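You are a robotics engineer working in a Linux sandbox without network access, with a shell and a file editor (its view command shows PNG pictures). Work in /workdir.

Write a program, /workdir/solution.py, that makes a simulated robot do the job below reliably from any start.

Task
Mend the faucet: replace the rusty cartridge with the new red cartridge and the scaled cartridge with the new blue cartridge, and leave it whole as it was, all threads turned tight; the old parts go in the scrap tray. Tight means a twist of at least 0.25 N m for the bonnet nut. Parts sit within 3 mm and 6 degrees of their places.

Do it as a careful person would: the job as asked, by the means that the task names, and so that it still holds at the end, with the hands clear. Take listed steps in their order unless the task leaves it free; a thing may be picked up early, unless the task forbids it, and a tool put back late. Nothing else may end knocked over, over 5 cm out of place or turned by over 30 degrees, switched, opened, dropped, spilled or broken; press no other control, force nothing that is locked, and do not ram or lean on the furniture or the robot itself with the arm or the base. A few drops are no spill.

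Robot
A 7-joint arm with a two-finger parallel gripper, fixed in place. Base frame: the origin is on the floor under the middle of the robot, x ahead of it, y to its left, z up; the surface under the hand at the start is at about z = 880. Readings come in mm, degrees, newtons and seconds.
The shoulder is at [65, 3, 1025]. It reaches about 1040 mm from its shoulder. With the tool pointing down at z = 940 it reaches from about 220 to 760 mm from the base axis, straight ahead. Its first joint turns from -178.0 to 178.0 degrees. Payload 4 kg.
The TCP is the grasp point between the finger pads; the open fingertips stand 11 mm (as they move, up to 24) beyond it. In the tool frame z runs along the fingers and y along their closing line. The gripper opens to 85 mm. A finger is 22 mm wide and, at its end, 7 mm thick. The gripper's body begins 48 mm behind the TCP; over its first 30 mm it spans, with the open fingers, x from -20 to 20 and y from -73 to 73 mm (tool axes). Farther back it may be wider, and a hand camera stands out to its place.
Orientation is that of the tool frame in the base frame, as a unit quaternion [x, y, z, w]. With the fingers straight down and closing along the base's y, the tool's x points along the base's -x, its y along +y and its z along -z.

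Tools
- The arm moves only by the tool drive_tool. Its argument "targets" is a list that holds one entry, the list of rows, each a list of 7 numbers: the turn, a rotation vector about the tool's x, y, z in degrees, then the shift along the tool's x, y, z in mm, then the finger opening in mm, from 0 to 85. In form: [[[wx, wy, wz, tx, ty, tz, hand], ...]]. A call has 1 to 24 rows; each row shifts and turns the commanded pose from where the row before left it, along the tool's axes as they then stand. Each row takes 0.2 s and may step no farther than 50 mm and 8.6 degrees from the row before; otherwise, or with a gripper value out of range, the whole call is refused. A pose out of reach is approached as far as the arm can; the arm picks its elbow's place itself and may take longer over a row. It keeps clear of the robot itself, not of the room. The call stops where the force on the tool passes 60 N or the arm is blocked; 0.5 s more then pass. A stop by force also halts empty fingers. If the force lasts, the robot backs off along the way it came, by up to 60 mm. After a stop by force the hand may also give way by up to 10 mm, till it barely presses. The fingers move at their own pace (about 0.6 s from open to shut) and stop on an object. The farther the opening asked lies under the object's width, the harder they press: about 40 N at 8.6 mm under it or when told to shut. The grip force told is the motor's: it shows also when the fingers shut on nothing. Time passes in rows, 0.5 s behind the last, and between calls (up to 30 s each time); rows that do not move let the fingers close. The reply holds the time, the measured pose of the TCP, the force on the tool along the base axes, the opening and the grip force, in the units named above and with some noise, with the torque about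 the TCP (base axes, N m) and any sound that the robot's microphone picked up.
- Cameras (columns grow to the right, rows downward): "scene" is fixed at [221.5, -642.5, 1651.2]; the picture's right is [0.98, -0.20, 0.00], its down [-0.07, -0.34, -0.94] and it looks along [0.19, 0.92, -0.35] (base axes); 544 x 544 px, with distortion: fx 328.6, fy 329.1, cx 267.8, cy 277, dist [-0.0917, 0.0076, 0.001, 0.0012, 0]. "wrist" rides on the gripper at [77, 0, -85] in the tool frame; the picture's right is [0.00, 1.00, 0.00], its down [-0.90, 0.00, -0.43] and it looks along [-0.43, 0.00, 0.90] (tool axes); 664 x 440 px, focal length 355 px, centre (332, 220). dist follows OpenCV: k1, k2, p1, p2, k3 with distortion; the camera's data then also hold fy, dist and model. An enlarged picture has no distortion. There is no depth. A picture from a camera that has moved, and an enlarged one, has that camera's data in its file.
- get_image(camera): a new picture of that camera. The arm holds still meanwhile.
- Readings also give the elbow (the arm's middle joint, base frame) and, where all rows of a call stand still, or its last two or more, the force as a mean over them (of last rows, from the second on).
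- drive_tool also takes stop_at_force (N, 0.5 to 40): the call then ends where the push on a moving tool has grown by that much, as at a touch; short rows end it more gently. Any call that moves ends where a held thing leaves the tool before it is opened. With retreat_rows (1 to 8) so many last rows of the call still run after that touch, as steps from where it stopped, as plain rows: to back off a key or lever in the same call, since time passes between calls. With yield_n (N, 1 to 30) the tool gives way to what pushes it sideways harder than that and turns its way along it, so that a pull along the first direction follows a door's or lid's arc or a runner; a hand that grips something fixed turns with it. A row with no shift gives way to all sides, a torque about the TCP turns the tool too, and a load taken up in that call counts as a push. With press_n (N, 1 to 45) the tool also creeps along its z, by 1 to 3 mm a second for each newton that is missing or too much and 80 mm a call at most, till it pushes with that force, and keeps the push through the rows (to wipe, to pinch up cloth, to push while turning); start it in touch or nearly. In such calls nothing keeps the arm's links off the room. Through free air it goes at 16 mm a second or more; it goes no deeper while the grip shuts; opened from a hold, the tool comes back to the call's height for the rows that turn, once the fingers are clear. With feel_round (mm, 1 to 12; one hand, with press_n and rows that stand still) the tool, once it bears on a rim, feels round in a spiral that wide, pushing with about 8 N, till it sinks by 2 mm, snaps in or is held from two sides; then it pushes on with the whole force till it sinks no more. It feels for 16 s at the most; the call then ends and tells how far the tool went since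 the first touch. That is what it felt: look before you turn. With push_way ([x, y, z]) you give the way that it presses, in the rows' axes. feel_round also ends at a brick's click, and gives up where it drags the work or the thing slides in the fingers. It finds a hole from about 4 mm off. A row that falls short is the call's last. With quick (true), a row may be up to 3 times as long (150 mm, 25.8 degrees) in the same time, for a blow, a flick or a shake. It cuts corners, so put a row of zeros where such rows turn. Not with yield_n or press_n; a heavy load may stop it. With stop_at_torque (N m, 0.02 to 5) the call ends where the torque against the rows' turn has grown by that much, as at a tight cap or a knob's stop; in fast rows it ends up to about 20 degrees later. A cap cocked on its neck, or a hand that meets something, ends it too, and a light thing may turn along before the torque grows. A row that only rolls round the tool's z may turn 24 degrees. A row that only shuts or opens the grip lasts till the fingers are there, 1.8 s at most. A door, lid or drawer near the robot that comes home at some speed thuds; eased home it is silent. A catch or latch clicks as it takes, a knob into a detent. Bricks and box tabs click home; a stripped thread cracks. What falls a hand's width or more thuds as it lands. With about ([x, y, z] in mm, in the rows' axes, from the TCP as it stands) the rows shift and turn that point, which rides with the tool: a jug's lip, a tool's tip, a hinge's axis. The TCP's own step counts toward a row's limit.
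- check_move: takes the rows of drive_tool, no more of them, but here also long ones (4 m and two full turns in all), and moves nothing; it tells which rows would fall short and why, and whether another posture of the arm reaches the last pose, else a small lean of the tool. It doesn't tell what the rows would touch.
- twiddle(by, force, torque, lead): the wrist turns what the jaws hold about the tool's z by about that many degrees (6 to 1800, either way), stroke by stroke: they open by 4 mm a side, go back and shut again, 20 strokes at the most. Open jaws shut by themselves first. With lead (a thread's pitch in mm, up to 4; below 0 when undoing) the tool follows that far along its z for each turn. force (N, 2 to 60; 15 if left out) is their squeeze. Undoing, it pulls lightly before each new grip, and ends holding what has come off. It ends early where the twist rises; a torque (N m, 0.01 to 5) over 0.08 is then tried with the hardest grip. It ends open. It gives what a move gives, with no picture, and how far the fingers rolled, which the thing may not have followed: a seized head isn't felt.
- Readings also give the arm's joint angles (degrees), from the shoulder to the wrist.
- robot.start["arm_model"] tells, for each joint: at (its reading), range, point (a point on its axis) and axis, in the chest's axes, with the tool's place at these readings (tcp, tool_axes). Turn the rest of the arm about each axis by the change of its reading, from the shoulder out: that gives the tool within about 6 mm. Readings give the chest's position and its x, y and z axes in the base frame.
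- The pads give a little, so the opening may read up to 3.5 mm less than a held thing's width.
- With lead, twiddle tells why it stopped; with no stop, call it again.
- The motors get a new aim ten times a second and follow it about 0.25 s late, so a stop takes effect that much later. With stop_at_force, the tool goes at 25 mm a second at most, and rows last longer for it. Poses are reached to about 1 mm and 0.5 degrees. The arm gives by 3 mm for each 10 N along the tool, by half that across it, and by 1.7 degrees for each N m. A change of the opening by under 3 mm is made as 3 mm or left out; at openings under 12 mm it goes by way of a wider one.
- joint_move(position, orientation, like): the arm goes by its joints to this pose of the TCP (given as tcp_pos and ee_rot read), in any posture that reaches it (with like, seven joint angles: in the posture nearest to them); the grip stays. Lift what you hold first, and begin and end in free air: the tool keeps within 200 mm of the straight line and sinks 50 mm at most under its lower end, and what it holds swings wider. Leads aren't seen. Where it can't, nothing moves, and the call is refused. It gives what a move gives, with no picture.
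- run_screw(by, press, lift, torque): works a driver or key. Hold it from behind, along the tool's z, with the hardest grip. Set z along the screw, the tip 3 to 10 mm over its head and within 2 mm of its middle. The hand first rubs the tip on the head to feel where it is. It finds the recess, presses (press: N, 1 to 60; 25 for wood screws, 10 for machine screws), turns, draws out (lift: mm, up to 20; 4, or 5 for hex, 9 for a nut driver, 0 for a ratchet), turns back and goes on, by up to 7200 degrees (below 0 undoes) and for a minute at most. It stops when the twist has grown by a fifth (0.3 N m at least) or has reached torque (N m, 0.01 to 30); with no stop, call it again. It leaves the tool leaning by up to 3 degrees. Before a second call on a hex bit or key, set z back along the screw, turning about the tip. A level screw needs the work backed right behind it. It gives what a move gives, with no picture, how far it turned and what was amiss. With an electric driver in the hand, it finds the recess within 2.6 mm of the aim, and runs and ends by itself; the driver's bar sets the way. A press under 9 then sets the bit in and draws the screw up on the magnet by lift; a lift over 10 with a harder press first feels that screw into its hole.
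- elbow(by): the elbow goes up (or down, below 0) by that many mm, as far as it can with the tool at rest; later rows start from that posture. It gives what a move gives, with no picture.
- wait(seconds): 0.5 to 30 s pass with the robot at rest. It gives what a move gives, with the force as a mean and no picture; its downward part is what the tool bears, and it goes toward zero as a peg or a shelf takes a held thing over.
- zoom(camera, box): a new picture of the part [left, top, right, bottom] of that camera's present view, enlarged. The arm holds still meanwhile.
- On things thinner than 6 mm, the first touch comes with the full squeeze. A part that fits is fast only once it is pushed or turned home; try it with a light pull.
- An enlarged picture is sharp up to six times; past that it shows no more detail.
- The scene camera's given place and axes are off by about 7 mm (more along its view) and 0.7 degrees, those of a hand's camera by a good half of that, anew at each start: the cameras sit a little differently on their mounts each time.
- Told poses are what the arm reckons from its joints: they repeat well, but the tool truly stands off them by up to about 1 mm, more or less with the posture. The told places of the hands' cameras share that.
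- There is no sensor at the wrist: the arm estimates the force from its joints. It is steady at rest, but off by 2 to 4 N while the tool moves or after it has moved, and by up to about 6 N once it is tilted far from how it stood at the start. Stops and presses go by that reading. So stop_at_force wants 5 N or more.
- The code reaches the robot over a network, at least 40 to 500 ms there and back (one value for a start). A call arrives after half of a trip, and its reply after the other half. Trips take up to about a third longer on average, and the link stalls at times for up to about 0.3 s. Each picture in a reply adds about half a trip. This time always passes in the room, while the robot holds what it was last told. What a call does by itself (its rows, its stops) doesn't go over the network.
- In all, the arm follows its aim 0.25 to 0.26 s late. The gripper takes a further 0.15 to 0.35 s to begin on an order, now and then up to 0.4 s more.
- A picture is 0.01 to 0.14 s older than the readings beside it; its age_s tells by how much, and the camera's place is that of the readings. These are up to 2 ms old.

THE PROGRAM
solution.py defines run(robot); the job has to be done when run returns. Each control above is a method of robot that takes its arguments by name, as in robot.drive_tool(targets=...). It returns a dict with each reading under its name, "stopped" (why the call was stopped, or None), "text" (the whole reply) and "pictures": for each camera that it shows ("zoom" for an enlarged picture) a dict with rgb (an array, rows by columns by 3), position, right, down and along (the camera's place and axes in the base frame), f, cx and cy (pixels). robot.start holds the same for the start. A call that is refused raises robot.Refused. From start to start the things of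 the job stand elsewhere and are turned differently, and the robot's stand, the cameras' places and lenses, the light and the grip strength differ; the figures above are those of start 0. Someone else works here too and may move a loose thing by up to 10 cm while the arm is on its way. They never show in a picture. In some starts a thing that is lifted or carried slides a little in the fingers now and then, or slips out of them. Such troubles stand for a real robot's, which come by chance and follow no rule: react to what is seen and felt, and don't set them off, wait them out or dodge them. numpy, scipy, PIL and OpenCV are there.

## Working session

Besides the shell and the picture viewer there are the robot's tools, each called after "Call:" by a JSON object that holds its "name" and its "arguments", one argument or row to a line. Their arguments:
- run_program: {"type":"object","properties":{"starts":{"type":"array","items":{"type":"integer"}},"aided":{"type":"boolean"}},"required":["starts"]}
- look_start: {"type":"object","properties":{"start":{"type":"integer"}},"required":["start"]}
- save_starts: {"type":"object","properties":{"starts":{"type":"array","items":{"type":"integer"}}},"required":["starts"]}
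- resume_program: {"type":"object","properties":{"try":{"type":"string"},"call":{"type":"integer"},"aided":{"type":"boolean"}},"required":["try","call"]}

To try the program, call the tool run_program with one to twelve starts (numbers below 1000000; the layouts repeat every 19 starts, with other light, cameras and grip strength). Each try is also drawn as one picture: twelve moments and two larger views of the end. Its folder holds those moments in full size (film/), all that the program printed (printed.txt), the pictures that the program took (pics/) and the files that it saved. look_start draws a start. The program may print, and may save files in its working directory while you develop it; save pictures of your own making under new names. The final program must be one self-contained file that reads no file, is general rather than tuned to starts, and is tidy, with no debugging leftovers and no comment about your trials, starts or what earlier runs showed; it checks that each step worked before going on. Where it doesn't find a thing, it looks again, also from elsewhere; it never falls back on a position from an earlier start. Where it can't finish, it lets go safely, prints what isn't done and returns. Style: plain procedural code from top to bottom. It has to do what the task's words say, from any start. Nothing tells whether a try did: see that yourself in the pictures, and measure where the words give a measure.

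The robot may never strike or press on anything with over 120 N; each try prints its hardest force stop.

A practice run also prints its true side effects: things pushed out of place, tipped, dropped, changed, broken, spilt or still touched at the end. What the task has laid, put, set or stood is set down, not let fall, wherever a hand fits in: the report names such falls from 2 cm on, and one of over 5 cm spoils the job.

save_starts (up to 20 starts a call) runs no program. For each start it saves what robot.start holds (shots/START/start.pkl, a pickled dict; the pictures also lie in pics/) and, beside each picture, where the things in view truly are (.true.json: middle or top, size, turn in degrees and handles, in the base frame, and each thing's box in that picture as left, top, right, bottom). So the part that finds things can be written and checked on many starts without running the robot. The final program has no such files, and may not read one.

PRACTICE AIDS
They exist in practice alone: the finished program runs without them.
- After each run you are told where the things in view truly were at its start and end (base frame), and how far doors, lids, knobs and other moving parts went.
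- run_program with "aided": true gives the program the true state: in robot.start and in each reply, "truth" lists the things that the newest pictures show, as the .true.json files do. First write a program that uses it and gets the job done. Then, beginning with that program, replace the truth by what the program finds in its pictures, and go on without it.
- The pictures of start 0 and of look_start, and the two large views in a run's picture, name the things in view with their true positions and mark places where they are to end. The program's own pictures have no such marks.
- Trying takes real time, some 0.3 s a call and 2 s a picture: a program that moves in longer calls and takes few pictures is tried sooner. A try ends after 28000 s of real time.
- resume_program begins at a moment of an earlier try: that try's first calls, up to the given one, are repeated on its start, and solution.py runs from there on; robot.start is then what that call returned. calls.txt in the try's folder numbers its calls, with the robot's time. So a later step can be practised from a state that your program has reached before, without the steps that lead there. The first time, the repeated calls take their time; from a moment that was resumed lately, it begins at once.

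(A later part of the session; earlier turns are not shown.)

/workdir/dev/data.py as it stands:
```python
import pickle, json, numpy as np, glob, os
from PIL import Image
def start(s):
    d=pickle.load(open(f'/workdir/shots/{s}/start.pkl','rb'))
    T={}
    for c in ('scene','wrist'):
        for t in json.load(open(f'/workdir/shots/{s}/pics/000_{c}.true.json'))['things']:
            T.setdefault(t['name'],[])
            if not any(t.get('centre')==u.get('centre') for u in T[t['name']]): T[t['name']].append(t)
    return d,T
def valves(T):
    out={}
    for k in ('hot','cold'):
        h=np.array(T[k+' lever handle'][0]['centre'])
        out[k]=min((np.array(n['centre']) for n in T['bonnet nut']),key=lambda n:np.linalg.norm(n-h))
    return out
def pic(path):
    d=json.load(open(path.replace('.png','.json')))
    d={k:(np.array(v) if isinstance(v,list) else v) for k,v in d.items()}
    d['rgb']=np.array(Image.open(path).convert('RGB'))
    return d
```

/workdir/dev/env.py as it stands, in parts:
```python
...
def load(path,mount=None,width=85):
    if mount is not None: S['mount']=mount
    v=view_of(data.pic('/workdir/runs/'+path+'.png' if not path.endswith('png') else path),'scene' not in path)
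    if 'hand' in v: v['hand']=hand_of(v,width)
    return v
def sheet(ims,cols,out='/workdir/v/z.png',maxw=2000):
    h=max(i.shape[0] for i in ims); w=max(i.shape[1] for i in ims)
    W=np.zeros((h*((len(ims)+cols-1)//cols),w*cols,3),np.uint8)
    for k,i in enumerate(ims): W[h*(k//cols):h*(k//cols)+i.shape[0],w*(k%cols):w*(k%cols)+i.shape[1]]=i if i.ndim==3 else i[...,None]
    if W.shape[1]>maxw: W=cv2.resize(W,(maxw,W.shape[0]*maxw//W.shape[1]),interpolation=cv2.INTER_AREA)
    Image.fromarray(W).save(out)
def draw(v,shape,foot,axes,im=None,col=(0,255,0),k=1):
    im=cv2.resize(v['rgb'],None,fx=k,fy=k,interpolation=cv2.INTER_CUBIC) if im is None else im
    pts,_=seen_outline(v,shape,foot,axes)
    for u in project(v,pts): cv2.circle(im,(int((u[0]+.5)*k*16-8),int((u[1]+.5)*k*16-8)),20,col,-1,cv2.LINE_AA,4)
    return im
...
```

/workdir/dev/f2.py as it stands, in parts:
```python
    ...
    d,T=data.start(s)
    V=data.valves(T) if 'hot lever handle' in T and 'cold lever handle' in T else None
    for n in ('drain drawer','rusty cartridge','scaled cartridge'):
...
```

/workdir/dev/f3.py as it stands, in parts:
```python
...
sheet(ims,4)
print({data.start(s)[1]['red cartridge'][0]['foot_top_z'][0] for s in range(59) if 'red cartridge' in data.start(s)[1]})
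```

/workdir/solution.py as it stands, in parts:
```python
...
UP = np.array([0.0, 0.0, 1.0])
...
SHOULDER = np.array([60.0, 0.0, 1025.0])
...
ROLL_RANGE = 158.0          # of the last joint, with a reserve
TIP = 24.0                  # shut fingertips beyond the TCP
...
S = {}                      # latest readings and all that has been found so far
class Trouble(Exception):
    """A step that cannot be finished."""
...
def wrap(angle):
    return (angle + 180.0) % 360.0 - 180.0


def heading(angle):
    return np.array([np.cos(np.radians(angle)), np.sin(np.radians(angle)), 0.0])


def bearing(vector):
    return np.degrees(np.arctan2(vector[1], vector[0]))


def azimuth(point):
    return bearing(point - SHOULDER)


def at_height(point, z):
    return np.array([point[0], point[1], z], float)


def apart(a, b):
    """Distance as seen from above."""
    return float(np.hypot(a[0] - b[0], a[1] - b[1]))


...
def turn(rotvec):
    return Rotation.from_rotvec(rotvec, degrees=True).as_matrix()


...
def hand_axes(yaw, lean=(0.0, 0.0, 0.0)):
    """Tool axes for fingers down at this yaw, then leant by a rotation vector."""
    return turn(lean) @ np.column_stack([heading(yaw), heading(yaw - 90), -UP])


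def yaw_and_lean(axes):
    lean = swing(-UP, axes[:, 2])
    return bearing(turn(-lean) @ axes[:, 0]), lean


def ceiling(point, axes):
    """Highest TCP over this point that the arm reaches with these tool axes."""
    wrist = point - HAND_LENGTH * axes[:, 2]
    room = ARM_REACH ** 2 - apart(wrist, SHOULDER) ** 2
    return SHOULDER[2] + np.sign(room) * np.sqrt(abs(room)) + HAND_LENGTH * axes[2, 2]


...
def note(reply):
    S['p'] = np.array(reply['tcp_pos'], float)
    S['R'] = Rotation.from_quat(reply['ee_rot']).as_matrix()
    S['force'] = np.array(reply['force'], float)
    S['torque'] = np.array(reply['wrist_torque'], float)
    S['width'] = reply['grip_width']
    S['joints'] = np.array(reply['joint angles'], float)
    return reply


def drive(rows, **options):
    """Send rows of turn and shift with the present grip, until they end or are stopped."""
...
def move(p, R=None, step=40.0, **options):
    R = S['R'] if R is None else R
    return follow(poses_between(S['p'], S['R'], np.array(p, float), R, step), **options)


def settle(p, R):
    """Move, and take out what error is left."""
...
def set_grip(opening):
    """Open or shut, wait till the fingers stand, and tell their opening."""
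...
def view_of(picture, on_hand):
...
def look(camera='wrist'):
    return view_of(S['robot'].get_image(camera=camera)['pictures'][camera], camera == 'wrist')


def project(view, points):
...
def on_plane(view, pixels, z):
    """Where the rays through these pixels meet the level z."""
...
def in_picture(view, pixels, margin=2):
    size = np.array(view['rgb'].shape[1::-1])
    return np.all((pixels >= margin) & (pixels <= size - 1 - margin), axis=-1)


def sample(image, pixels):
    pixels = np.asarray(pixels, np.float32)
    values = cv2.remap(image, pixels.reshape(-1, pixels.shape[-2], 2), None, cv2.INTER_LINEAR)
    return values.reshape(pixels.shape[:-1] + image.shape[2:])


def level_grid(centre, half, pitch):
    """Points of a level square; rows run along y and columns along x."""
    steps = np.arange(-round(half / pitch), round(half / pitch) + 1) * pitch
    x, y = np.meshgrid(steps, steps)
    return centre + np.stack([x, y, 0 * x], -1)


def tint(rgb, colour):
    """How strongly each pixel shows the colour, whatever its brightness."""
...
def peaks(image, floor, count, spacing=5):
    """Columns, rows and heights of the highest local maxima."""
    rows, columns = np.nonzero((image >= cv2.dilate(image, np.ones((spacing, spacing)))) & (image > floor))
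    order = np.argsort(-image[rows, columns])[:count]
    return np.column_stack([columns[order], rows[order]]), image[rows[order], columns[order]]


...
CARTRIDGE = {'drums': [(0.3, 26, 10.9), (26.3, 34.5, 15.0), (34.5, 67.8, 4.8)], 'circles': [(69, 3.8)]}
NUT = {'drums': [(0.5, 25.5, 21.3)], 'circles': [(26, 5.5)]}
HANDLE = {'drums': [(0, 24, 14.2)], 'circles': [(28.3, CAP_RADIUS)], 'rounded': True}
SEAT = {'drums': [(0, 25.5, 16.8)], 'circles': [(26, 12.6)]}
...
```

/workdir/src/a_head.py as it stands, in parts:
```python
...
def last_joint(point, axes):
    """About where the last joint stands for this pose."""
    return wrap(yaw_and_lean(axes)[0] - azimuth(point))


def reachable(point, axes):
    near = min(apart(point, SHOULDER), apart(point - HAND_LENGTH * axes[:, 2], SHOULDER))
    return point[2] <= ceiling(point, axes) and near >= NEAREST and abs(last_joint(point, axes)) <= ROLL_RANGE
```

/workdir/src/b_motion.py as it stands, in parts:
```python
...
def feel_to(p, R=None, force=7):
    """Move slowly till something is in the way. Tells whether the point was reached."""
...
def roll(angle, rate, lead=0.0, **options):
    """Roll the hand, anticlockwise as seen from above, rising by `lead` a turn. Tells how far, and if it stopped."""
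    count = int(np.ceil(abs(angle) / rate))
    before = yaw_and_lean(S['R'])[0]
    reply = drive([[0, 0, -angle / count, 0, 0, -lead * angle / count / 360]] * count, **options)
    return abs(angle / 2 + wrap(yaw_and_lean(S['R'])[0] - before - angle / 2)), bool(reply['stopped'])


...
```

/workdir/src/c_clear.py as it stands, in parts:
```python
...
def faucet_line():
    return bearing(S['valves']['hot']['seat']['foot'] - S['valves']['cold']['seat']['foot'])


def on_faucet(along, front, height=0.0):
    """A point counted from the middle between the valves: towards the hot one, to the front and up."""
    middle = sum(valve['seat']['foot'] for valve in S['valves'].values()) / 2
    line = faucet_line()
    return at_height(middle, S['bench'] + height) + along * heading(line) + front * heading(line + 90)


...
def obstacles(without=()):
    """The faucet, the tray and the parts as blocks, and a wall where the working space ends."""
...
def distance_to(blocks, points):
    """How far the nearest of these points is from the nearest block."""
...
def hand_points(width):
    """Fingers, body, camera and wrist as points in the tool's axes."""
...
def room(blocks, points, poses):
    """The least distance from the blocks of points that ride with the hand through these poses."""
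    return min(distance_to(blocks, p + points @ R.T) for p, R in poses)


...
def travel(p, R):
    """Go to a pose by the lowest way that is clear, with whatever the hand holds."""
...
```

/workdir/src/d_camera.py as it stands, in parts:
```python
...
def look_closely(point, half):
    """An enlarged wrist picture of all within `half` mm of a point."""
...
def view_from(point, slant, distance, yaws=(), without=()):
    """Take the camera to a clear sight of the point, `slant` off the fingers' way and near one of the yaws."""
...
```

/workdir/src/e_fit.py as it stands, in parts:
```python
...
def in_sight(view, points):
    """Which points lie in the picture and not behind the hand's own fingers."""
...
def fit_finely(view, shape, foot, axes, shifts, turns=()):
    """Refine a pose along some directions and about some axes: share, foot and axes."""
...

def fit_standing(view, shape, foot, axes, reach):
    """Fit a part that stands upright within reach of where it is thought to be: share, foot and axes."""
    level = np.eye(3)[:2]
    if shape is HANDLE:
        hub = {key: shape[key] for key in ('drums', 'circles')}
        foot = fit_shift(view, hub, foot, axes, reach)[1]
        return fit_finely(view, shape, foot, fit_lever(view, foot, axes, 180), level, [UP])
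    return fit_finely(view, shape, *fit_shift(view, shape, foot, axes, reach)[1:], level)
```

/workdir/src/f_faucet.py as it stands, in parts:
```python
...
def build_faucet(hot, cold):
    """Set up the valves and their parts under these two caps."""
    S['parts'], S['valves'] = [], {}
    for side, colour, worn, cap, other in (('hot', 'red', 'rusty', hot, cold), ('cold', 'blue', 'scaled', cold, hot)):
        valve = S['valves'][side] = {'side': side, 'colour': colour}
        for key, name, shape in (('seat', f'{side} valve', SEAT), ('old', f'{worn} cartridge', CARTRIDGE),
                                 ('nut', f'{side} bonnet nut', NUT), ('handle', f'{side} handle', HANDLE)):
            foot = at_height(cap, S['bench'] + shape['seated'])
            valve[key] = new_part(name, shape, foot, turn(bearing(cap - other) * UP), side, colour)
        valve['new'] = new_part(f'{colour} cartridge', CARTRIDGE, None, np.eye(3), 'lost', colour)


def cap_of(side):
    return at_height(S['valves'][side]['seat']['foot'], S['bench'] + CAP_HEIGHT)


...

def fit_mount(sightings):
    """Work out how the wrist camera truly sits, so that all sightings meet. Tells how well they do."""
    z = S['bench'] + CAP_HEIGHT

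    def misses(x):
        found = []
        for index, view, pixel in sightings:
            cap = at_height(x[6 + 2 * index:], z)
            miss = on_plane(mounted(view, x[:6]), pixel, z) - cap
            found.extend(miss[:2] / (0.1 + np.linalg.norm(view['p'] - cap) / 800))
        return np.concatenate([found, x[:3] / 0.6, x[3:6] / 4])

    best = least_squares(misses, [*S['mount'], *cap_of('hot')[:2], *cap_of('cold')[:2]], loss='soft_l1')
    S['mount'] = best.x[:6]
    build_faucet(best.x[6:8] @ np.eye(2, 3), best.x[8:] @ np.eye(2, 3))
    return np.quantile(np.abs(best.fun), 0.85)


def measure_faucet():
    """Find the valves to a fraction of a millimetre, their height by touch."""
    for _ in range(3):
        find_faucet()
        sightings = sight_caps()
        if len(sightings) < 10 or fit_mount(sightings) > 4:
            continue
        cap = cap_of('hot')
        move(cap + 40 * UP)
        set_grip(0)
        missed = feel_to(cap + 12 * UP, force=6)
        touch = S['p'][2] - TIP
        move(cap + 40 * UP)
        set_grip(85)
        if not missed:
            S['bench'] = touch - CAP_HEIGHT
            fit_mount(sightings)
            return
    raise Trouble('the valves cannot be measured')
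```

View /workdir/v/z.png

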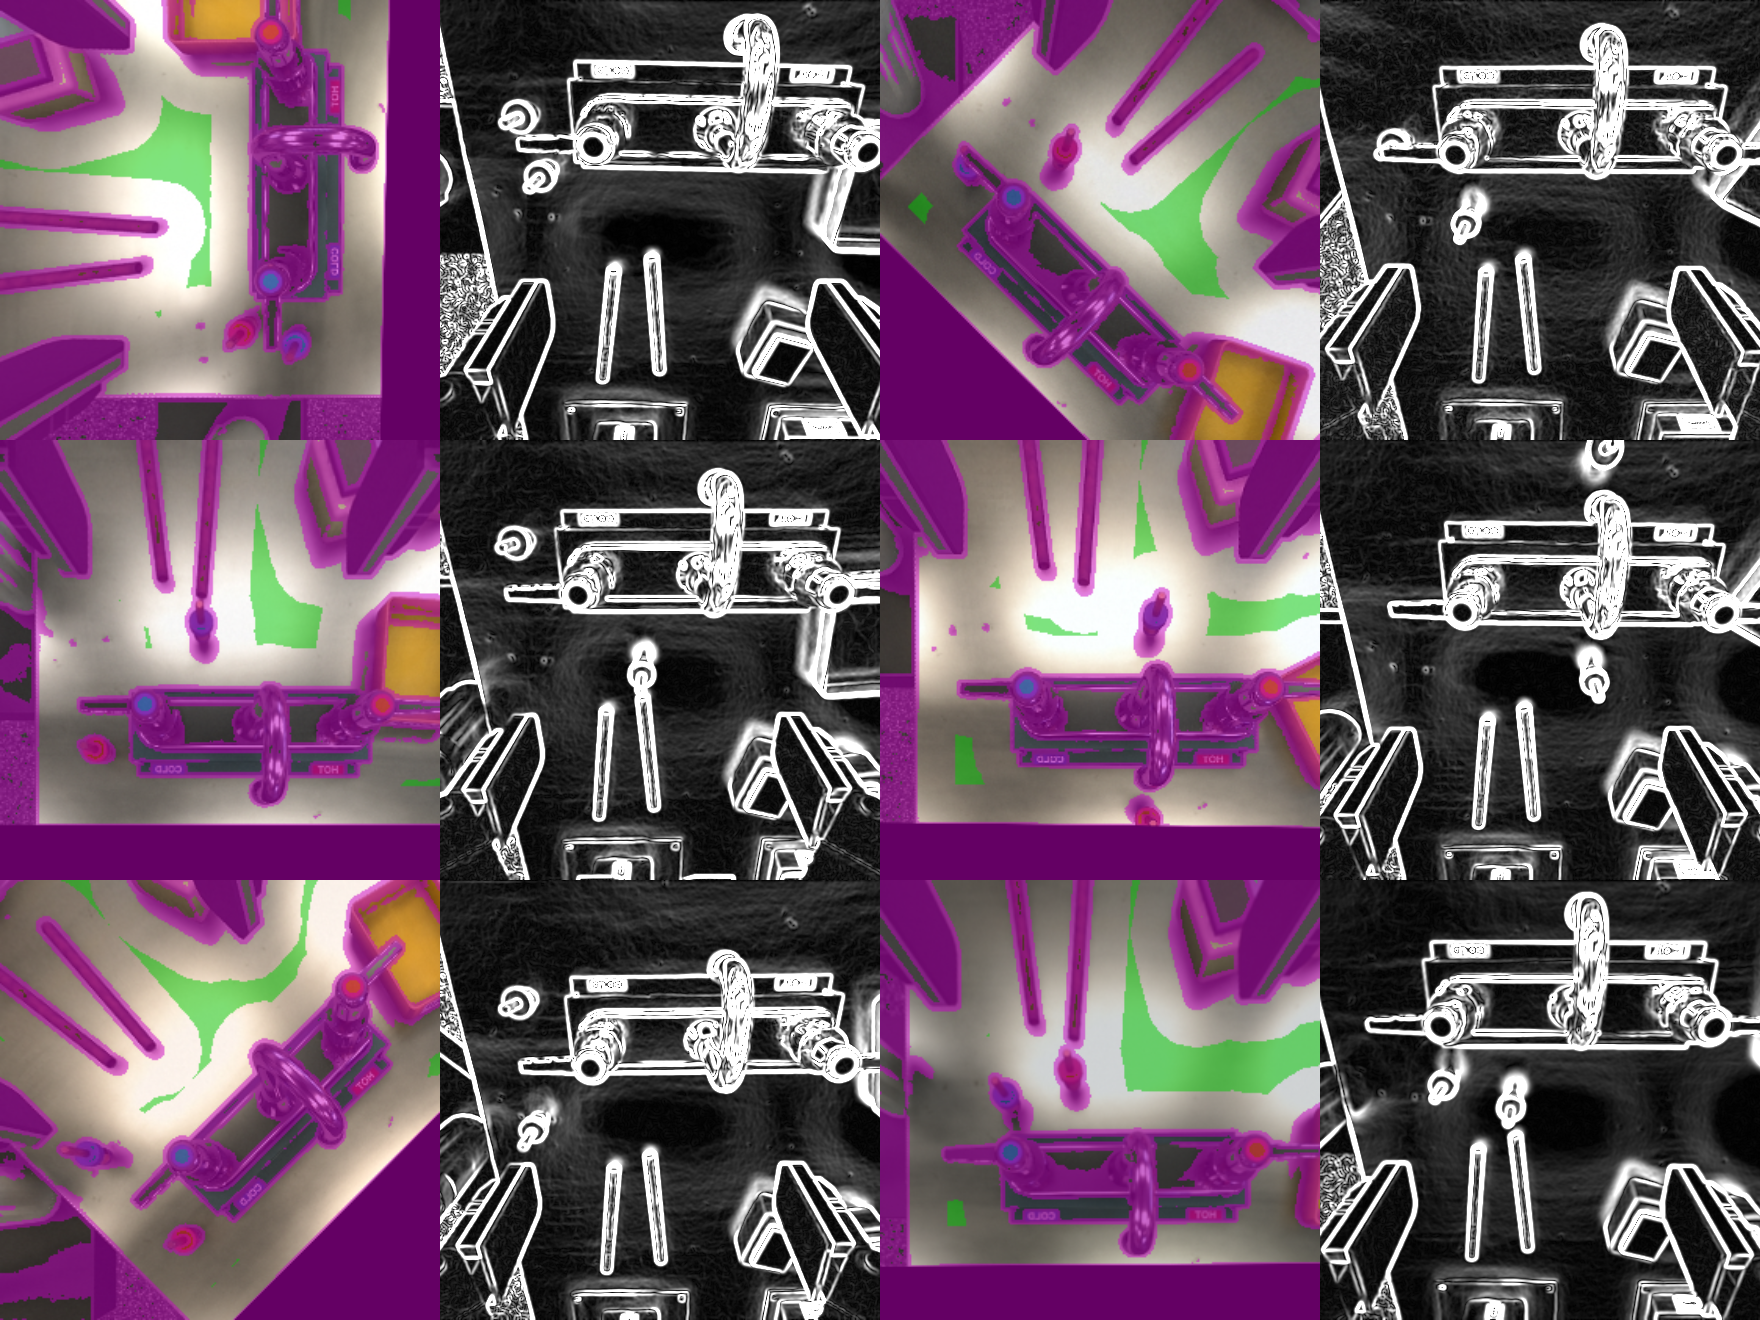

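```bash
cd /workdir; cat > src/g_find.py <<'E'
# ---------------------------------------------------------------- finding the other things

def overviews(near):
    """Wide pictures of the bench round the faucet, first of the parts near a point."""
    places = [on_faucet(along, front) for along in (-180, 0, 190) for front in (-130, 85)]
    for place in [at_height(near, S['bench'])] + sorted(places, key=lambda place: apart(place, near)):
        try:
            view_from(place, 22, 320)
        except Trouble:
            continue
        yield look()


def in_tray(x, y, height=0.0):
    middle, yaw = S['tray']
    return at_height(middle, S['bench'] + height) + x * heading(yaw) + y * heading(yaw + 90)


def fit_tray(view):
    """Middle and direction of the yellow tray in this view, or None."""
    grid = level_grid(on_faucet(0, 0, TRAY_HEIGHT / 2), 440, 4)
    pixels = project(view, grid)
    yellow = np.where(sample(tint(view['rgb'], 'yellow'), pixels) > 0.5, 1, -1)
    yellow = (yellow * in_picture(view, pixels) * ((grid - view['p']) @ view['R'][:, 2] > 0)).astype(np.float32)
    patch, best = level_grid(np.zeros(3), 120, 4), (0.0, None, None)
    for yaw in range(0, 180, 4):
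        beyond = np.maximum(np.abs(patch @ heading(yaw)) - TRAY_HALF[0], np.abs(patch @ heading(yaw + 90)) - TRAY_HALF[1])
        inner, outer = beyond < 0, (beyond > 3) & (beyond < 20)
        score = cv2.filter2D(yellow, -1, (inner / inner.sum() - 0.5 * outer / outer.sum()).astype(np.float32))
        if score.max() > best[0]:
            best = (score.max(), grid.reshape(-1, 3)[score.argmax()], yaw)
    return best[1:] if best[0] > 1.1 else None


def find_tray():
    guess = S['tray'] or fit_tray(look('scene'))
    for view in overviews(guess[0] if guess else S['p']):
        S['tray'] = fit_tray(view)
        if S['tray']:
            return
    raise Trouble('the scrap tray is not to be seen')


def middle_of(part):
    return part['foot'] + part['shape']['top'] / 2 * part['axes'][:, 2]


def parts_at(place):
    return [part for part in S['parts'] if part['place'] == place]


def beside(part):
    """The part, and all that shares its valve with it."""
    return parts_at(part['place']) if part['place'] in S['valves'] else [part]


def sight(part, reach):
    """Look for a standing part from here, within reach of its known place: its foot and axes, or None."""
    shape = part['shape']
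    if shape is CARTRIDGE and part['place'] in S['valves']:
        shape = {'drums': shape['drums'][1:], 'circles': shape['circles'][:1]}
    view = look_closely(middle_of(part), reach + (55 if shape is HANDLE else 32))
    share, foot, axes = fit_standing(view, shape, part['foot'], part['axes'], reach)
    return (foot, axes) if share > 0.4 else None


def find_cartridge(part, near):
    """Search the bench for a standing new cartridge."""
    for view in overviews(near):
        shade = cv2.GaussianBlur(tint(view['rgb'], part['colour']), (0, 0), 3)
        caps = project(view, [middle_of(valve['handle']) + 14 * UP for valve in S['valves'].values()])
        pixels = [pixel for pixel in peaks(shade, 0.45, 8, 25)[0] if np.linalg.norm(caps - pixel, axis=1).min() > 15]
        for point in on_plane(view, np.reshape(pixels, (-1, 2)), S['bench'] + 33):
            if apart(point, on_faucet(0, 0)) < 400 and distance_to(obstacles([part]), point) > 8:
                part['foot'] = at_height(point, S['bench'])
                found = sight(part, 14)
                if found:
                    part.update(foot=found[0], place='bench')
                    return
    raise Trouble(f"the {part['name']} is not to be seen")


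def find_ports(part):
    """Turn the cartridge's axes to its two dark ports, seen from the side."""
    angles, yaws = np.arange(0, 360, 2.0), ()
    ring = part['foot'] + 11.1 * heading(angles) + np.arange(11.5, 16)[:, None, None] * UP
    seen, brass = [], []
    for _ in range(3):
        view_from(part['foot'] + 14 * UP, 42, 250, yaws, [part])
        view = look_closely(part['foot'] + 14 * UP, 25)
        facing = np.abs(wrap(angles - bearing(view['p'] - part['foot']))) < 52
        facing &= in_sight(view, ring[0])
        r, g, b = sample(view['rgb'], project(view, ring[:, facing])).mean(0).T
        seen.extend(angles[facing])
        brass.extend((r - b) / (r + g + b + 30))
        unseen = np.setdiff1d(angles % 180, np.array(seen) % 180)
        if len(unseen) < 5:
            break
        gap = bearing(heading(2 * unseen).sum(0)) / 2
        yaws = (gap, gap + 180)
    spins = np.arange(0, 180, 0.5)
    inside = np.clip((23 - np.abs(wrap(np.array(seen) - spins[:, None], 180))) / 2, 0, 1)
    match = [-np.corrcoef(port, brass)[0, 1] if port.std() else 0 for port in inside]
    if max(match) < 0.6:
        raise Trouble(f"the ports of the {part['name']} do not show")
    part['axes'] = turn(spins[np.argmax(match)] * UP)


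def check_valve(side):
    """Make sure that the valve's top part is there, and follow the valve if it has shifted."""
    stack = parts_at(side)
    top = max(stack, key=lambda part: part['foot'][2] + part['shape']['top'])
    shifts, yaws = [], ()
    for _ in range(3):
        view_from(middle_of(top), 20, 150, yaws, stack)
        found = sight(top, 10)
        yaws = yaw_and_lean(S['R'])[0] + np.array([-120, 120])
        if found:
            top['axes'] = found[1]
            shifts.append(found[0] - top['foot'])
            if np.linalg.norm(shifts[-1]) < 0.9:
                return
        if len(shifts) == 2:
            for part in stack:
                part['foot'] = part['foot'] + np.mean(shifts, 0)
            return
    raise Trouble(f"the {top['name']} is not to be seen on the {side} valve")


def locate(part):
    """Find exactly where a part stands now."""
    if part['place'] in S['valves']:
        return check_valve(part['place'])
    if part['place'] == 'lost':
        raise Trouble(f"the {part['name']} is lost")
    view_from(middle_of(part), 20, 190, without=[part])
    found = sight(part, 14)
    if not found and part['shape'] is CARTRIDGE and part['place'] == 'bench':
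        find_cartridge(part, part['foot'])
        view_from(middle_of(part), 20, 190, without=[part])
        found = sight(part, 14)
    if not found:
        raise Trouble(f"the {part['name']} is not where it was")
    part['foot'], part['axes'] = found


def bare_room(view, grid, pitch):
    """How far each point of a level grid lies from all in the picture that is not smooth bench."""
    light = cv2.GaussianBlur(np.sqrt(view['rgb'].astype(np.float32) + 8), (0, 0), 1.2)
    slope = np.hypot(cv2.Sobel(light, -1, 1, 0), cv2.Sobel(light, -1, 0, 1)).max(-1) / 8
    _, patches, stats, _ = cv2.connectedComponentsWithStats((slope > 0.28).astype(np.uint8))
    rough = (patches > 0) & (stats[patches, cv2.CC_STAT_AREA] > 60)
    rough |= (light.max(-1) < 7.5) | (tint(view['rgb'], 'yellow') > 0.5)
    pixels = project(view, grid)
    bare = in_picture(view, pixels) & (sample(rough.astype(np.float32), pixels) < 0.1)
    return pitch * cv2.distanceTransform(np.pad(bare, 1).astype(np.uint8), cv2.DIST_L2, 5)[1:-1, 1:-1]


def parking_goals(part, near):
    """Feet and spins for standing a part on bare bench behind the faucet."""
    middle = on_faucet(0, -125)
    spots = np.array([on_faucet(along, front) for along in range(-170, 171, 10) for front in range(-170, -89, 10)])
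    view_from(middle + 0.4 * ((near - middle) @ heading(faucet_line())) * heading(faucet_line()),
              24, 340, [faucet_line() + 90])
    room_map = bare_room(look(), level_grid(middle, 280, 2), 2)
    free = sample(room_map, (spots - middle)[:, :2] / 2 + 140)
    blocks = obstacles([part])
    cost = [apart(spot, near) - 4 * min(bare, 55) - 2 * min(distance_to(blocks, spot + 20 * UP), 65)
            if bare > 36 and apart(spot, SHOULDER) < 620 else np.inf for spot, bare in zip(spots, free)]
    goals = []
    for index in np.argsort(cost)[:12]:
        for spin in range(0, 360, 15) if np.isfinite(cost[index]) else ():
            tip = spots[index] + 55 * heading(spin)
            if part['shape'] is not HANDLE or sample(room_map, (tip - middle)[:2] / 2 + 140) > 18:
                goals.append((spots[index], spin))
    if not goals:
        raise Trouble(f"there is no room on the bench for the {part['name']}")
    return goals


def tray_goals(part):
    """Feet and spins for standing a part in the tray, clear of the walls and of what is in it."""
    spots = [in_tray(x, y, TRAY_FLOOR) for x in (-18, 0, 18) for y in (-36, 0, 36)]
    spots = [spot for spot in spots if all(apart(spot, other['foot']) > 50 for other in parts_at('tray') if other is not part)]
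    return [(spot, spin) for spot in sorted(spots, key=lambda spot: apart(spot, SHOULDER)) for spin in range(0, 360, 20)]


def valve_goals(part, side):
    """Feet and spins for a part on its valve: the lever outward, the ports across the faucet, the nut on its thread."""
    shape, line = part['shape'], faucet_line()
    foot = at_height(S['valves'][side]['seat']['foot'], S['bench'] + shape['seated'])
    if shape is HANDLE:
        return [(foot, line if side == 'hot' else line + 180)]
    if shape is CARTRIDGE:
        return [(foot, line + 92), (foot, line - 88)]
    return [(foot + THREAD_LENGTH * UP, spin) for spin in range(0, 360, 15)]


E
cat > src/h_carry.py <<'E'
# ---------------------------------------------------------------- picking up and putting down

def clear_height(place, without=None):
    """The height at which a fingertip or a foot passes over this place."""
    if place in S['valves']:
        return 14 + max(part['foot'][2] + part['shape']['top'] for part in parts_at(place) if part is not without)
    return S['bench'] + 14 + (TRAY_HEIGHT if place == 'tray' else 0)


def effort(p, R):
    return abs(last_joint(p, R) - last_joint(S['p'], S['R']))


def best_placing(part, hold, place, goals):
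    """How to stand a part that is held like this at one of the goals: room, hand pose, and the goal."""
    blocks = obstacles([part] + (parts_at(place) if place in S['valves'] else []))
    points, options = hand_points(part['shape']['open']), []
    lift = (clear_height(place, part) - goals[0][0][2]) * UP
    for foot, spin in goals:
        R = turn(spin * UP) @ hold[1].T
        p = foot - R @ hold[0]
        if reachable(p + lift, R):
            options.append((apart(foot, goals[0][0]) + 0.2 * effort(p, R), p, R, (foot, spin)))
    best = (-np.inf, None, None, None)
    for _, p, R, goal in sorted(options, key=lambda option: option[0])[:80]:
        best = max(best, (room(blocks, points, [(p, R), (p + lift, R)]), p, R, goal), key=lambda option: option[0])
        if best[0] > 12:
            break
    return best


def best_grasp(part, place, goals):
    """The plainest hand pose that takes a standing part with room to spare, both here and at the goal."""
    shape, blocks = part['shape'], obstacles(beside(part))
    points, options = hand_points(shape['open']), []
    p = part['foot'] + shape['grip'] * UP
    above = at_height(p, max(clear_height(part['place']), part['foot'][2] + shape['top'] + 14) + TIP)
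    for pitch in (0, 12, -12, 24, -24) if shape is CARTRIDGE else (0,):
        for twist in (0, 180, 15, -15, 165, -165) if shape is HANDLE else range(0, 360, 10):
            R = hand_axes(bearing(part['axes'][:, 0]) + twist) @ turn([0, pitch, 0])
            askew = 10 * abs(wrap(twist, 180)) if shape is HANDLE else 0
            if reachable(above, R):
                options.append((30 * abs(pitch) + askew + effort(p, R), R))
    best = (-np.inf, None)
    for _, R in sorted(options, key=lambda option: option[0]):
        spare = room(blocks, points, [(p, R), ((p + above) / 2, R), (above, R)])
        if spare > best[0]:
            spare = min(spare, best_placing(part, (R.T @ (part['foot'] - p), R.T @ part['axes']), place, goals)[0])
            best = max(best, (spare, R), key=lambda option: option[0])
        if best[0] > 10:
            break
    if best[0] < 2:
        raise Trouble(f"the hand has no room to take the {part['name']}")
    return p, best[1], above - p


def pick_up(part, place, goals):
    """Take a standing part, in a way that suits the goal, and lift it clear."""
    shape, source = part['shape'], part['place']
    p, R, lift = best_grasp(part, place, goals)
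    S['grip'] = shape['open']
    travel(p + lift, R)
    found = sight(part, 6)
    if not found or (source in S['valves'] and apart(found[0], part['foot']) > 2):
        raise Trouble(f"the {part['name']} has moved")
    if source not in S['valves']:
        p = p + found[0] - part['foot']
        part['foot'], part['axes'] = found
    settle(p + lift, R)
    if not feel_to(p, R):
        move(p + lift, R)
        raise Trouble(f"the fingers met something on their way round the {part['name']}")
    settle(p, R)
    if abs(set_grip(0) - shape['width']) > 4:
        set_grip(shape['open'])
        move(p + lift, R)
        raise Trouble(f"the fingers missed the {part['name']}")
    part['hold'] = ((part['foot'] - S['p']) @ S['R'] * [1, 0, 1], S['R'].T @ part['axes'])
    check_hold(part)
    clear = S['p'] + (clear_height(source, part) - part['foot'][2]) * UP
    S['held'], part['place'] = part, 'hand'
    if shape is NUT and not feel_to(S['p'] + 8 * UP, R, force=10):
        S['held'], part['place'] = None, source
        move(p, R)
        set_grip(shape['open'])
        turn_nut(source, 360)
        raise Trouble(f"the {part['name']} is still on its thread")
    move(clear, R, step=5)


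def check_hold(part):
    """See how the part now sits between the fingers."""
    shape, p, R = part['shape'], S['p'], S['R']
    foot, axes = p + R @ part['hold'][0], R @ part['hold'][1]
    view = look_closely(foot + shape['top'] / 2 * axes[:, 2], 50 if shape is HANDLE else 36)
    shifts, turns = R.T[[0, 2]], [R[:, 1], axes[:, 2]] if shape is HANDLE else [R[:, 1]]
    share, foot, axes = fit_finely(view, shape, foot, axes, shifts, turns)
    return share, (foot - p) @ R, R.T @ axes


def let_go(part, place, goal):
    part.update(place=place, foot=goal[0], axes=turn(goal[1] * UP))
    S['held'] = None
    set_grip(part['shape']['open'])
    move(at_height(S['p'], max(clear_height(place), goal[0][2] + part['shape']['top'] + 14) + TIP))


def put_down(part, place, goals):
    """Carry the held part to one of the goals, and lower it by touch."""
    shape, checked = part['shape'], False
    lift = (clear_height(place) - goals[0][0][2]) * UP
    while True:
        spare, p, R, goal = best_placing(part, part['hold'], place, goals)
        if spare < 1:
            raise Trouble(f"the hand has no room to put the {part['name']} down")
        travel(p + lift, R)
        if checked:
            break
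        check_hold(part)
        goals, checked = sorted(goals, key=lambda other: apart(other[0], goal[0])), True
    settle(p + lift, R)
    feel_to(p - 5 * UP, R)
    if S['p'][2] - p[2] > 4 and place in S['valves']:
        drive([[0] * 6] * 2, press_n=12, feel_round=3, push_way=[float(x) for x in -S['R'][2]])
    if S['p'][2] - p[2] > 4:
        move(p + lift, R)
        raise Trouble(f"the {part['name']} met something on its way down")
    if place in S['valves'] and shape is not NUT:
        press_home(part)
    let_go(part, place, goal)


def press_home(part):
    """Push the held part straight down: a cartridge lightly, a handle till it snaps."""
    for force in (20, 32, 45) if part['shape'] is HANDLE else (15,):
        reply = drive([[0] * 6] * 10, press_n=force, push_way=[float(x) for x in -S['R'][2]])
        if 'snap' in reply['text']:
            break
    move(S['p'] + 0.3 * UP * max(S['force'][2] - 3, 0))


def bring(part, place):
    """Take a part to the bench, the tray or a valve, and see that it is there."""
    for _ in range(5):
        try:
            if not S['held']:
                if place == 'bench':
                    goals = parking_goals(part, part['foot'])
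                elif place == 'tray':
                    find_tray()
                    goals = tray_goals(part)
                locate(part)
                if place in S['valves']:
                    goals = valve_goals(part, place)
                    if part['shape'] is CARTRIDGE:
                        find_ports(part)
                pick_up(part, place, goals)
            put_down(part, place, goals)
            locate(part)
            return
        except Trouble as trouble:
            print(f'Trying again: {trouble}.')
    raise Trouble(f"the {part['name']} could not be brought to the {place}")


E
cat > src/i_screw.py <<'E'
# ---------------------------------------------------------------- turning the nuts

def free_sweep(side):
    """The first and last yaw of the widest roll that the open hand can make round this valve's nut."""
    p = at_height(S['valves'][side]['seat']['foot'], S['bench'] + NUT['seated'] + NUT['grip'])
    blocks, points = obstacles(parts_at(side)), hand_points(NUT['open'])
    sweeps = [[]]
    for yaw in azimuth(p) + np.arange(5 - ROLL_RANGE, ROLL_RANGE, 5):
        if room(blocks, points, [(p, hand_axes(yaw))]) > 9:
            sweeps[-1].append(yaw)
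        else:
            sweeps.append([])
    widest = max(sweeps, key=len)
    if len(widest) < 10:
        raise Trouble(f'the hand has no room to turn the {side} bonnet nut')
    return widest[0], widest[-1]


def turn_nut(side, angle):
    """Turn a nut stroke by stroke: undo it by this angle, or (below 0) do it up till it is tight. Tells if it is."""
    nut, way = S['valves'][side]['nut'], np.sign(angle)
    first, last = free_sweep(side)[::int(way)]
    seated = S['bench'] + NUT['seated']
    S['grip'] = NUT['open']
    if apart(S['p'], nut['foot']) > 3:
        travel(at_height(nut['foot'], clear_height(side) + TIP), hand_axes(first))
    move(at_height(nut['foot'], S['p'][2]), hand_axes(first))
    if not feel_to(nut['foot'] + NUT['grip'] * UP):
        move(at_height(S['p'], clear_height(side) + TIP))
        raise Trouble(f"the fingers met something on their way round the {nut['name']}")
    turned, stops = 0.0, 0
    while turned < abs(angle) - 5 and stops < 2:
        settle(nut['foot'] + NUT['grip'] * UP, hand_axes(first))
        if abs(set_grip(0) - NUT['width']) > 4:
            break
        if way > 0:
            stroke, stopped = roll(min(last - first, angle - turned), 14, THREAD_PITCH)
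        else:
            drive([[0, 0, 0, 0, 0, 1.0]])
            stroke, stopped = roll(last - first, 10 if turned + first - last < 750 else 3.4, THREAD_PITCH,
                                   stop_at_torque=TIGHT_TORQUE)
        turned += stroke
        stops = (stops + 1 if stroke < 25 else 1) if stopped else 0
        height = nut['foot'][2] + way * stroke / 360 * THREAD_PITCH
        nut['foot'] = at_height(nut['foot'], np.clip(height, seated, seated + THREAD_LENGTH))
        set_grip(NUT['open'])
        if turned < abs(angle) - 5 and stops < 2:
            roll(-way * max(stroke, 1), 22)
    move(at_height(S['p'], clear_height(side) + TIP))
    if stops == 2:
        nut['foot'] = at_height(nut['foot'], seated)
    return stops == 2 and turned > 600


E
cat > src/z_run.py <<'E'
# ---------------------------------------------------------------- the job

def mend(side):
    valve = S['valves'][side]
    bring(valve['handle'], 'bench')
    check_valve(side)
    turn_nut(side, 1100)
    bring(valve['nut'], 'bench')
    bring(valve['old'], 'tray')
    bring(valve['new'], side)
    bring(valve['nut'], side)
    if not turn_nut(side, -1800):
        raise Trouble(f'the {side} bonnet nut did not come tight')
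    check_valve(side)
    bring(valve['handle'], side)


def run(robot):
    S.update(robot=robot, mount=np.zeros(6), bench=880.0, grip=85, held=None, tray=None)
    note(robot.start)
    S['first_view'] = view_of(robot.start['pictures']['wrist'])
    try:
        measure_faucet()
        find_tray()
        for valve in S['valves'].values():
            find_cartridge(valve['new'], on_faucet(-180, -40))
        for side in S['valves']:
            mend(side)
        print('Both cartridges are replaced and the faucet is whole again.')
    except Trouble as trouble:
        print(f'Not finished: {trouble}.')
    move(at_height(S['p'], min(S['p'][2] + 60, ceiling(S['p'], S['R']))))
E
cat > dev/trace.py <<'E'


# ======== development tracing
import builtins as _b, pickle as _pk, time as _tm, re as _re, traceback as _tb
np.set_printoptions(precision=2,suppress=True,linewidth=220)
_D={'n':0,'truth':None,'clock':0,'depth':0,'meta':{}}
def log(*a):
    with open('log.txt','a') as f: _b.print('%4d %5.0f '%(_D['n'],_D['clock'])+'  '*_D['depth'],*a,file=f)
def print(*a):
    log('PRINT',*a); _b.print(_D['n'],*a)
class _Proxy:
    def __init__(s,r): s._r=r; s.start=r.start; s.Refused=r.Refused
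    def __getattr__(s,name):
        def call(**k):
            _D['n']+=1
            r=getattr(s._r,name)(**k)
            if r.get('truth') is not None and r.get('pictures'): _D['truth']=r['truth']
            if 'clock' in r: _D['clock']=r['clock']
            _D['last']=r
            heard=_re.findall(r'heard.*',r['text'])
            if name in('zoom','get_image'):
                h=S.get('held')
                _D['meta'][_D['n']]=dict(p=S['p'],R=S['R'],width=S['width'],mount=S['mount'],bench=S['bench'],truth=r.get('truth'),held=h and dict(h),parts=[dict(q) for q in S.get('parts',[])])
            elif r['stopped'] or heard or 'short' in r['text'] or k.get('press_n'):
                log('>',name,{a:b for a,b in k.items() if a not in('targets','push_way')},'stop:',r['stopped'],heard,np.array(r['tcp_pos']),'F',np.array(r['force']),'Tz',r['wrist_torque'][2],'w',r['grip_width'], r['text'][:150].replace('\n',' | ') if 'short' in r['text'] or k.get('feel_round') else '')
            return r
        return call
def _truth(part):
    T=_D['truth'] or []
    n=part['name']; key='bonnet nut' if 'nut' in n else n.replace('handle','lever handle')
    c=[t for t in T if t['name']==key and 'centre' in t]
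    if not c: return None
    ref=S['p'] if part['place']=='hand' or part['foot'] is None else part['foot']
    return min(c,key=lambda t:np.linalg.norm(np.array(t['centre'])-ref))
def _ts(t): return '-' if t is None else 'T%s yaw%s tilt%s z%s'%(t['centre'],t['yaw'],t['tilt'],t['foot_top_z'])
def _fmt(x):
    if isinstance(x,dict): return x.get('name','{}')
    if isinstance(x,(list,tuple)): return '[%d]'%len(x) if len(x)>4 else '('+' '.join(_fmt(y) for y in x)+')'
    if isinstance(x,np.ndarray): return str(x) if x.ndim==1 else ('ax%.1f/%.1f'%(bearing(x[:,0]),np.degrees(np.arccos(min(1,abs(x[2,2]))))) if x.shape==(3,3) else 'arr')
    if isinstance(x,float): return '%.2f'%x
    return str(x)
def _trace(name,enter=False,extra=None):
    if name not in globals(): return
    f=globals()[name]
    def g(*a,**k):
        if enter: log(name,*map(_fmt,a)); _D['depth']+=1
        t=_tm.process_time()
        try: r=f(*a,**k)
        except Exception as e:
            if enter: _D['depth']-=1
            log('!!',name,repr(e)); raise
        if enter: _D['depth']-=1
        if not enter or r is not None or extra: log(name,*([] if enter else map(_fmt,a)),'->',_fmt(r),extra(a,r) if extra else '',('cpu%.1f'%(_tm.process_time()-t) if _tm.process_time()-t>1.5 and not enter else ''))
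        return r
    globals()[name]=g
for _n in ('bring','pick_up','put_down','turn_nut','check_valve','find_cartridge','parking_goals','measure_faucet','recover','search','stand_up'): _trace(_n,True)
for _n in ('fit_standing','fit_tray','best_grasp','free_sweep','roll'): _trace(_n)
_trace('fit_mount',extra=lambda a,r:'mount %s bench %.2f %s %s'%(S['mount'],S['bench'],cap_of('hot'),cap_of('cold')))
_trace('sight',extra=lambda a,r:_ts(_truth(a[0])))
_trace('find_ports',extra=lambda a,r:'spin %.1f %s'%(bearing(a[0]['axes'][:,0]),_ts(_truth(a[0]))))
_trace('check_hold',extra=lambda a,r:'hold %s pitch %.1f | p %s %s %s'%(a[0]['hold'][0],np.degrees(np.arcsin(a[0]['hold'][1][0,2])),S['p'],_fmt(S['R']),_ts(_truth(a[0]))))
_trace('feel_to',extra=lambda a,r:'at %s F %s'%(S['p'],S['force']))
_trace('travel',extra=lambda a,r:'err %.1f j %s drift %.0f'%(np.linalg.norm(S['p']-a[0]),S['joints'].round(),wrap(S['joints'][6]-last_joint(S['p'],S['R']))))
_run=run
def run(robot):
    try: _run(_Proxy(robot))
    except Exception: log(_tb.format_exc()); raise
    finally:
        log('END cpu %.0f'%_tm.process_time())
        _pk.dump(_D['meta'],open('meta.pkl','wb'))
E
cat > build.sh <<'E'
#!/bin/bash
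cd /workdir; cat src/[a-z]_*.py "$@" > solution.py; python3 -m pyflakes solution.py 2>/dev/null; python3 -c "import solution"; wc -l solution.py
E
chmod +x build.sh; ./build.sh dev/trace.py; python3 - <<'E'
import pickle
d=pickle.load(open('/workdir/shots/0/start.pkl','rb')); print(d.keys())
E
```

```text
1305 solution.py
dict_keys(['stopped', 'text', 'clock', 'tcp_pos', 'ee_rot', 'force', 'wrist_torque', 'grip_width', 'grasp_force', 'joint angles', 'elbow', 'chest position', 'chest axes', 'pictures', 'arm_model'])
```

Call:
{"name": "run_program", "arguments": {
  "starts": [0],
  "aided": true
}}

```text
start 0: the program ran to its end; ended at 143 s after 98 calls; force stops 0; side effects: none; picture: runs/019_start0/film.png
truly, at the start (base frame, mm): red cartridge middle [368.0, 52.0, 915.0], turned 35.0 degrees; blue cartridge middle [291.0, 80.0, 915.0], turned 96.0 degrees; bonnet nut middle [532.0, 175.0, 970.0], turned -180.0 degrees; hot lever handle middle [553.0, 175.0, 1009.0], turned -180.0 degrees; bonnet nut middle [328.0, 175.0, 970.0], turned -180.0 degrees; cold lever handle middle [307.0, 175.0, 1009.0], turned -180.0 degrees; faucet scrap top [717.0, 168.0, 884.0], turned -172.0 degrees; faucet stand middle [430.0, 190.0, 985.0], turned -180.0 degrees; copper pipe piece middle [377.0, -100.0, 887.0], turned 94.0 degrees; copper pipe piece middle [308.0, -120.0, 887.0], turned 83.0 degrees; tool battery middle [545.0, -125.0, 910.0], turned -17.0 degrees
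truly, at the end (base frame, mm): red cartridge middle [368.0, 52.0, 915.0], turned 35.0 degrees; blue cartridge middle [291.0, 80.0, 915.0], turned 96.0 degrees; bonnet nut middle [532.0, 175.0, 970.0], turned -180.0 degrees; hot lever handle middle [541.0, 35.0, 894.0], turned 121.0 degrees; bonnet nut middle [328.0, 175.0, 970.0], turned -180.0 degrees; cold lever handle middle [307.0, 175.0, 1009.0], turned 180.0 degrees; rusty cartridge middle [532.0, 175.0, 979.0], turned 180.0 degrees; scaled cartridge middle [328.0, 175.0, 979.0], turned 180.0 degrees; faucet scrap top [717.0, 168.0, 884.0], turned -172.0 degrees; faucet stand middle [430.0, 190.0, 985.0], turned 180.0 degrees; scrap tray middle [717.0, 168.0, 895.0], turned -172.0 degrees; tool battery middle [545.0, -125.0, 910.0], turned -17.0 degrees; copper coupling middle [746.0, -25.0, 896.0], turned 25.0 degrees; copper pipe piece middle [377.0, -100.0, 887.0], turned 94.0 degrees; tool battery middle [670.0, -150.0, 910.0], turned 9.0 degrees; copper pipe piece middle [308.0, -120.0, 887.0], turned 83.0 degrees
97 Not finished: the rusty cartridge is not to be seen on the hot valve.
```

```bash
cd /workdir; cut -c1-230 runs/019_start0/log.txt | grep -v "^.\{12\} *travel" 
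```

```text
   0     0  measure_faucet
  31    56    fit_mount [15] -> 0.52 mount [-0.18 -0.19 -0.73  0.28 -1.02 -0.69] bench 880.00 [ 530.57  173.91 1023.5 ] [ 327.33  173.74 1023.5 ] 
  35    62    > drive_tool {'stop_at_force': 6} stop: stopped in row 6: the force on the tool changed by as much as was asked; the commanded pose now lies on the row's line, as far along as the tool got [] [ 530.1  174.  1047.6] F
  37    65    > drive_tool {'stop_at_force': 6} stop: stopped in row 3: the force on the tool changed by as much as was asked; the commanded pose now lies on the row's line, as far along as the tool got [] [ 530.1  173.8 1047.6] F
  39    67    > drive_tool {'stop_at_force': 6} stop: stopped in row 3: the force on the tool changed by as much as was asked; the commanded pose now lies on the row's line, as far along as the tool got [] [ 530.   173.7 1047.6] F
  41    69    > drive_tool {'stop_at_force': 6} stop: stopped in row 3: the force on the tool changed by as much as was asked; the commanded pose now lies on the row's line, as far along as the tool got [] [ 530.   173.7 1047.6] F
  42    70    feel_to [ 530.57  173.91 1035.5 ] -> False at [ 530.2  173.7 1047.6] F [1.7 3.4 0.5] 
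  45    74    fit_mount [15] -> 0.52 mount [-0.18 -0.19 -0.73  0.28 -0.98 -0.78] bench 880.10 [ 530.57  173.91 1023.6 ] [ 327.33  173.74 1023.6 ] 
  46    74  fit_tray {} -> ([732.95 153.83 895.1 ] 4)  
  48    76  fit_tray {} -> ([720.95 173.83 895.1 ] 8)  
  48    76  find_cartridge red cartridge [248.98 133.67 880.1 ]
  52    81    fit_standing {} {} [360.67  43.48 880.1 ] ax0.0/0.0 14 -> (0.79 [366.73  50.68 880.1 ] ax0.0/0.0)  
  52    81    sight red cartridge 14 -> ([366.73  50.68 880.1 ] ax0.0/0.0) T[368.0, 52.0, 915.0] yaw35.0 tilt0 z[880.0, 949.0] 
  52    81  find_cartridge blue cartridge [248.98 133.67 880.1 ]
  54    81    fit_standing {} {} [285.18  70.45 880.1 ] ax0.0/0.0 14 -> (0.86 [289.79  78.73 880.1 ] ax0.0/0.0)  
  54    81    sight blue cartridge 14 -> ([289.79  78.73 880.1 ] ax0.0/0.0) T[291.0, 80.0, 915.0] yaw96.0 tilt0 z[880.0, 949.0] 
  54    81  bring hot handle bench
  54    81    parking_goals hot handle [530.57 173.91 995.1 ]
  57    89    parking_goals -> [227]  
  57    89    check_valve hot
  59    91      fit_standing {} {} [530.57 173.91 995.1 ] ax0.0/0.0 10 -> (0.61 [530.52 174.04 995.1 ] ax-0.6/0.0)  
  59    91      sight hot handle 10 -> ([530.52 174.04 995.1 ] ax-0.6/0.0) T[553.0, 175.0, 1009.0] yaw-180.0 tilt0 z[995.0, 1024.0] 
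  59    91    pick_up hot handle bench [227]
  59    91      best_grasp hot handle bench [227] -> ([ 530.57  173.91 1021.1 ] ax-0.6/0.0 [ 0.   0.  40.5])  
  61    94      fit_standing {} {} [530.57 173.91 995.1 ] ax-0.6/0.0 6 -> (0.54 [530.3  174.35 995.1 ] ax0.4/0.0)  
  61    94      sight hot handle 6 -> ([530.3  174.35 995.1 ] ax0.4/0.0) T[553.0, 175.0, 1009.0] yaw-180.0 tilt0 z[995.0, 1024.0] 
  63    98      feel_to [ 530.57  173.91 1021.1 ] ax-0.6/0.0 -> True at [ 530.6  174.  1021.1] F [ 1.6  0.4 -1.3] 
  66   101      check_hold hot handle -> (0.59 [-1.64  0.09 27.5 ] ax-0.2/1.0) hold [ 0.23  0.   26.1 ] pitch 0.1 | p [ 530.3  175.2 1021.2] ax-0.5/0.2 T[553.0, 175.0, 1009.0] yaw180.0 tilt0 z[995.0, 1024.0] 
  67   104      > drive_tool {} stop: None ['heard: pop'] [ 530.4  173.3 1052.9] F [ 2.5  2.4 -2.9] Tz 0.01 w 28.3 
  67   104    put_down hot handle bench [227]
  71   109      check_hold hot handle -> (0.64 [-5.94  0.51 29.19] ax-1.7/6.5) hold [ 0.23  0.   26.1 ] pitch 0.1 | p [528.1  54.7 920.1] ax-59.7/0.3 T[540.0, 35.0, 909.0] yaw121.0 tilt0 z[894.0, 923.0] 
  75   114      > drive_tool {'stop_at_force': 7} stop: stopped in row 5: the force on the tool changed by as much as was asked; the commanded pose now lies on the row's line, as far along as the tool got [] [528.8  54.8 905.6] F 
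  77   116      > drive_tool {'stop_at_force': 7} stop: stopped in row 2: the force on the tool changed by as much as was asked; the commanded pose now lies on the row's line, as far along as the tool got [] [529.   54.4 905.6] F 
  79   119      > drive_tool {'stop_at_force': 7} stop: stopped in row 2: the force on the tool changed by as much as was asked; the commanded pose now lies on the row's line, as far along as the tool got [] [528.9  54.7 905.6] F 
  81   121      > drive_tool {'stop_at_force': 7} stop: stopped in row 2: the force on the tool changed by as much as was asked; the commanded pose now lies on the row's line, as far along as the tool got [] [529.   54.3 905.6] F 
  82   122      feel_to [528.87  54.13 901.2 ] ax-59.9/0.2 -> False at [529.   54.5 905.6] F [ 2.   1.4 -0.3] 
  88   128    fit_standing {} {} [529.05  53.91 880.1 ] ax-60.0/0.0 14 -> (0.69 [528.97  53.18 880.1 ] ax-59.4/0.0)  
  88   128    sight hot handle 14 -> ([528.97  53.18 880.1 ] ax-59.4/0.0) T[541.0, 35.0, 894.0] yaw121.0 tilt0 z[880.0, 908.0] 
  88   128  check_valve hot
  92   132    fit_standing {} {} [530.57 173.91 944.1 ] ax0.0/0.0 10 -> (0.30 [537.79 166.8  944.1 ] ax0.0/0.0)  
  92   132    sight rusty cartridge 10 -> None T[532.0, 175.0, 979.0] yaw180.0 tilt0 z[944.0, 1013.0] 
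  95   137    fit_standing {} {} [530.57 173.91 944.1 ] ax0.0/0.0 10 -> (0.24 [539.53 172.4  944.1 ] ax0.0/0.0)  
  95   137    sight rusty cartridge 10 -> None T[532.0, 175.0, 979.0] yaw180.0 tilt0 z[944.0, 1013.0] 
  97   142    fit_standing {} {} [530.57 173.91 944.1 ] ax0.0/0.0 10 -> (0.27 [537.02 167.2  944.1 ] ax0.0/0.0)  
  97   142    sight rusty cartridge 10 -> None T[532.0, 175.0, 979.0] yaw180.0 tilt0 z[944.0, 1013.0] 
  97   142  !! check_valve Trouble('the rusty cartridge is not to be seen on the hot valve')
  97   142  PRINT Not finished: the rusty cartridge is not to be seen on the hot valve.
  98   143  END cpu 5
```

```bash
cd /workdir; cat >> dev/env.py <<'E'
def shot(run,n):
    "picture n of a traced run, with its state"
    m=pickle.load(open(f'/workdir/runs/{run}/meta.pkl','rb'))[n]
    S.update(mount=m['mount'],bench=m['bench'],p=m['p'],R=m['R'],width=m['width'],parts=m['parts'])
    f=glob.glob(f'/workdir/runs/{run}/pics/{n:03d}_*.png')[0]
    for q in m['parts']+([m['held']] if m['held'] else []):
        q['shape']={26:NUT if 'grip' in q['shape'] else SEAT,69:CARTRIDGE,28.5:HANDLE}[q['shape']['top']]
    return view_of(data.pic(f),'scene' not in f),m
E
cat > dev/f5.py <<'E'
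exec(open('/workdir/dev/env.py').read())
ims=[]
for n in (66,71):
    v,m=shot('019_start0',n); p,R=m['p'],m['R']
    foot=p+R@[0.23,0,26.1]; A=R@np.diag([1,-1,-1.])
    ims+=[v['rgb'],draw(v,HANDLE,foot,A)]
for n in (59,61,88):
    v,m=shot('019_start0',n); q=[q for q in m['parts'] if q['name']=='hot handle'][0]
    s,f,A=fit_standing(v,HANDLE,q['foot'],q['axes'],8); ims.append(draw(v,HANDLE,f,A))
sheet(ims,2)
E
python3 dev/f5.py
```

```text
Traceback (most recent call last):
  File "/workdir/dev/f5.py", line 4, in <module>
    v,m=shot('019_start0',n); p,R=m['p'],m['R']
        ~~~~^^^^^^^^^^^^^^^^
  File "<string>", line 35, in shot
IndexError: list index out of range
```

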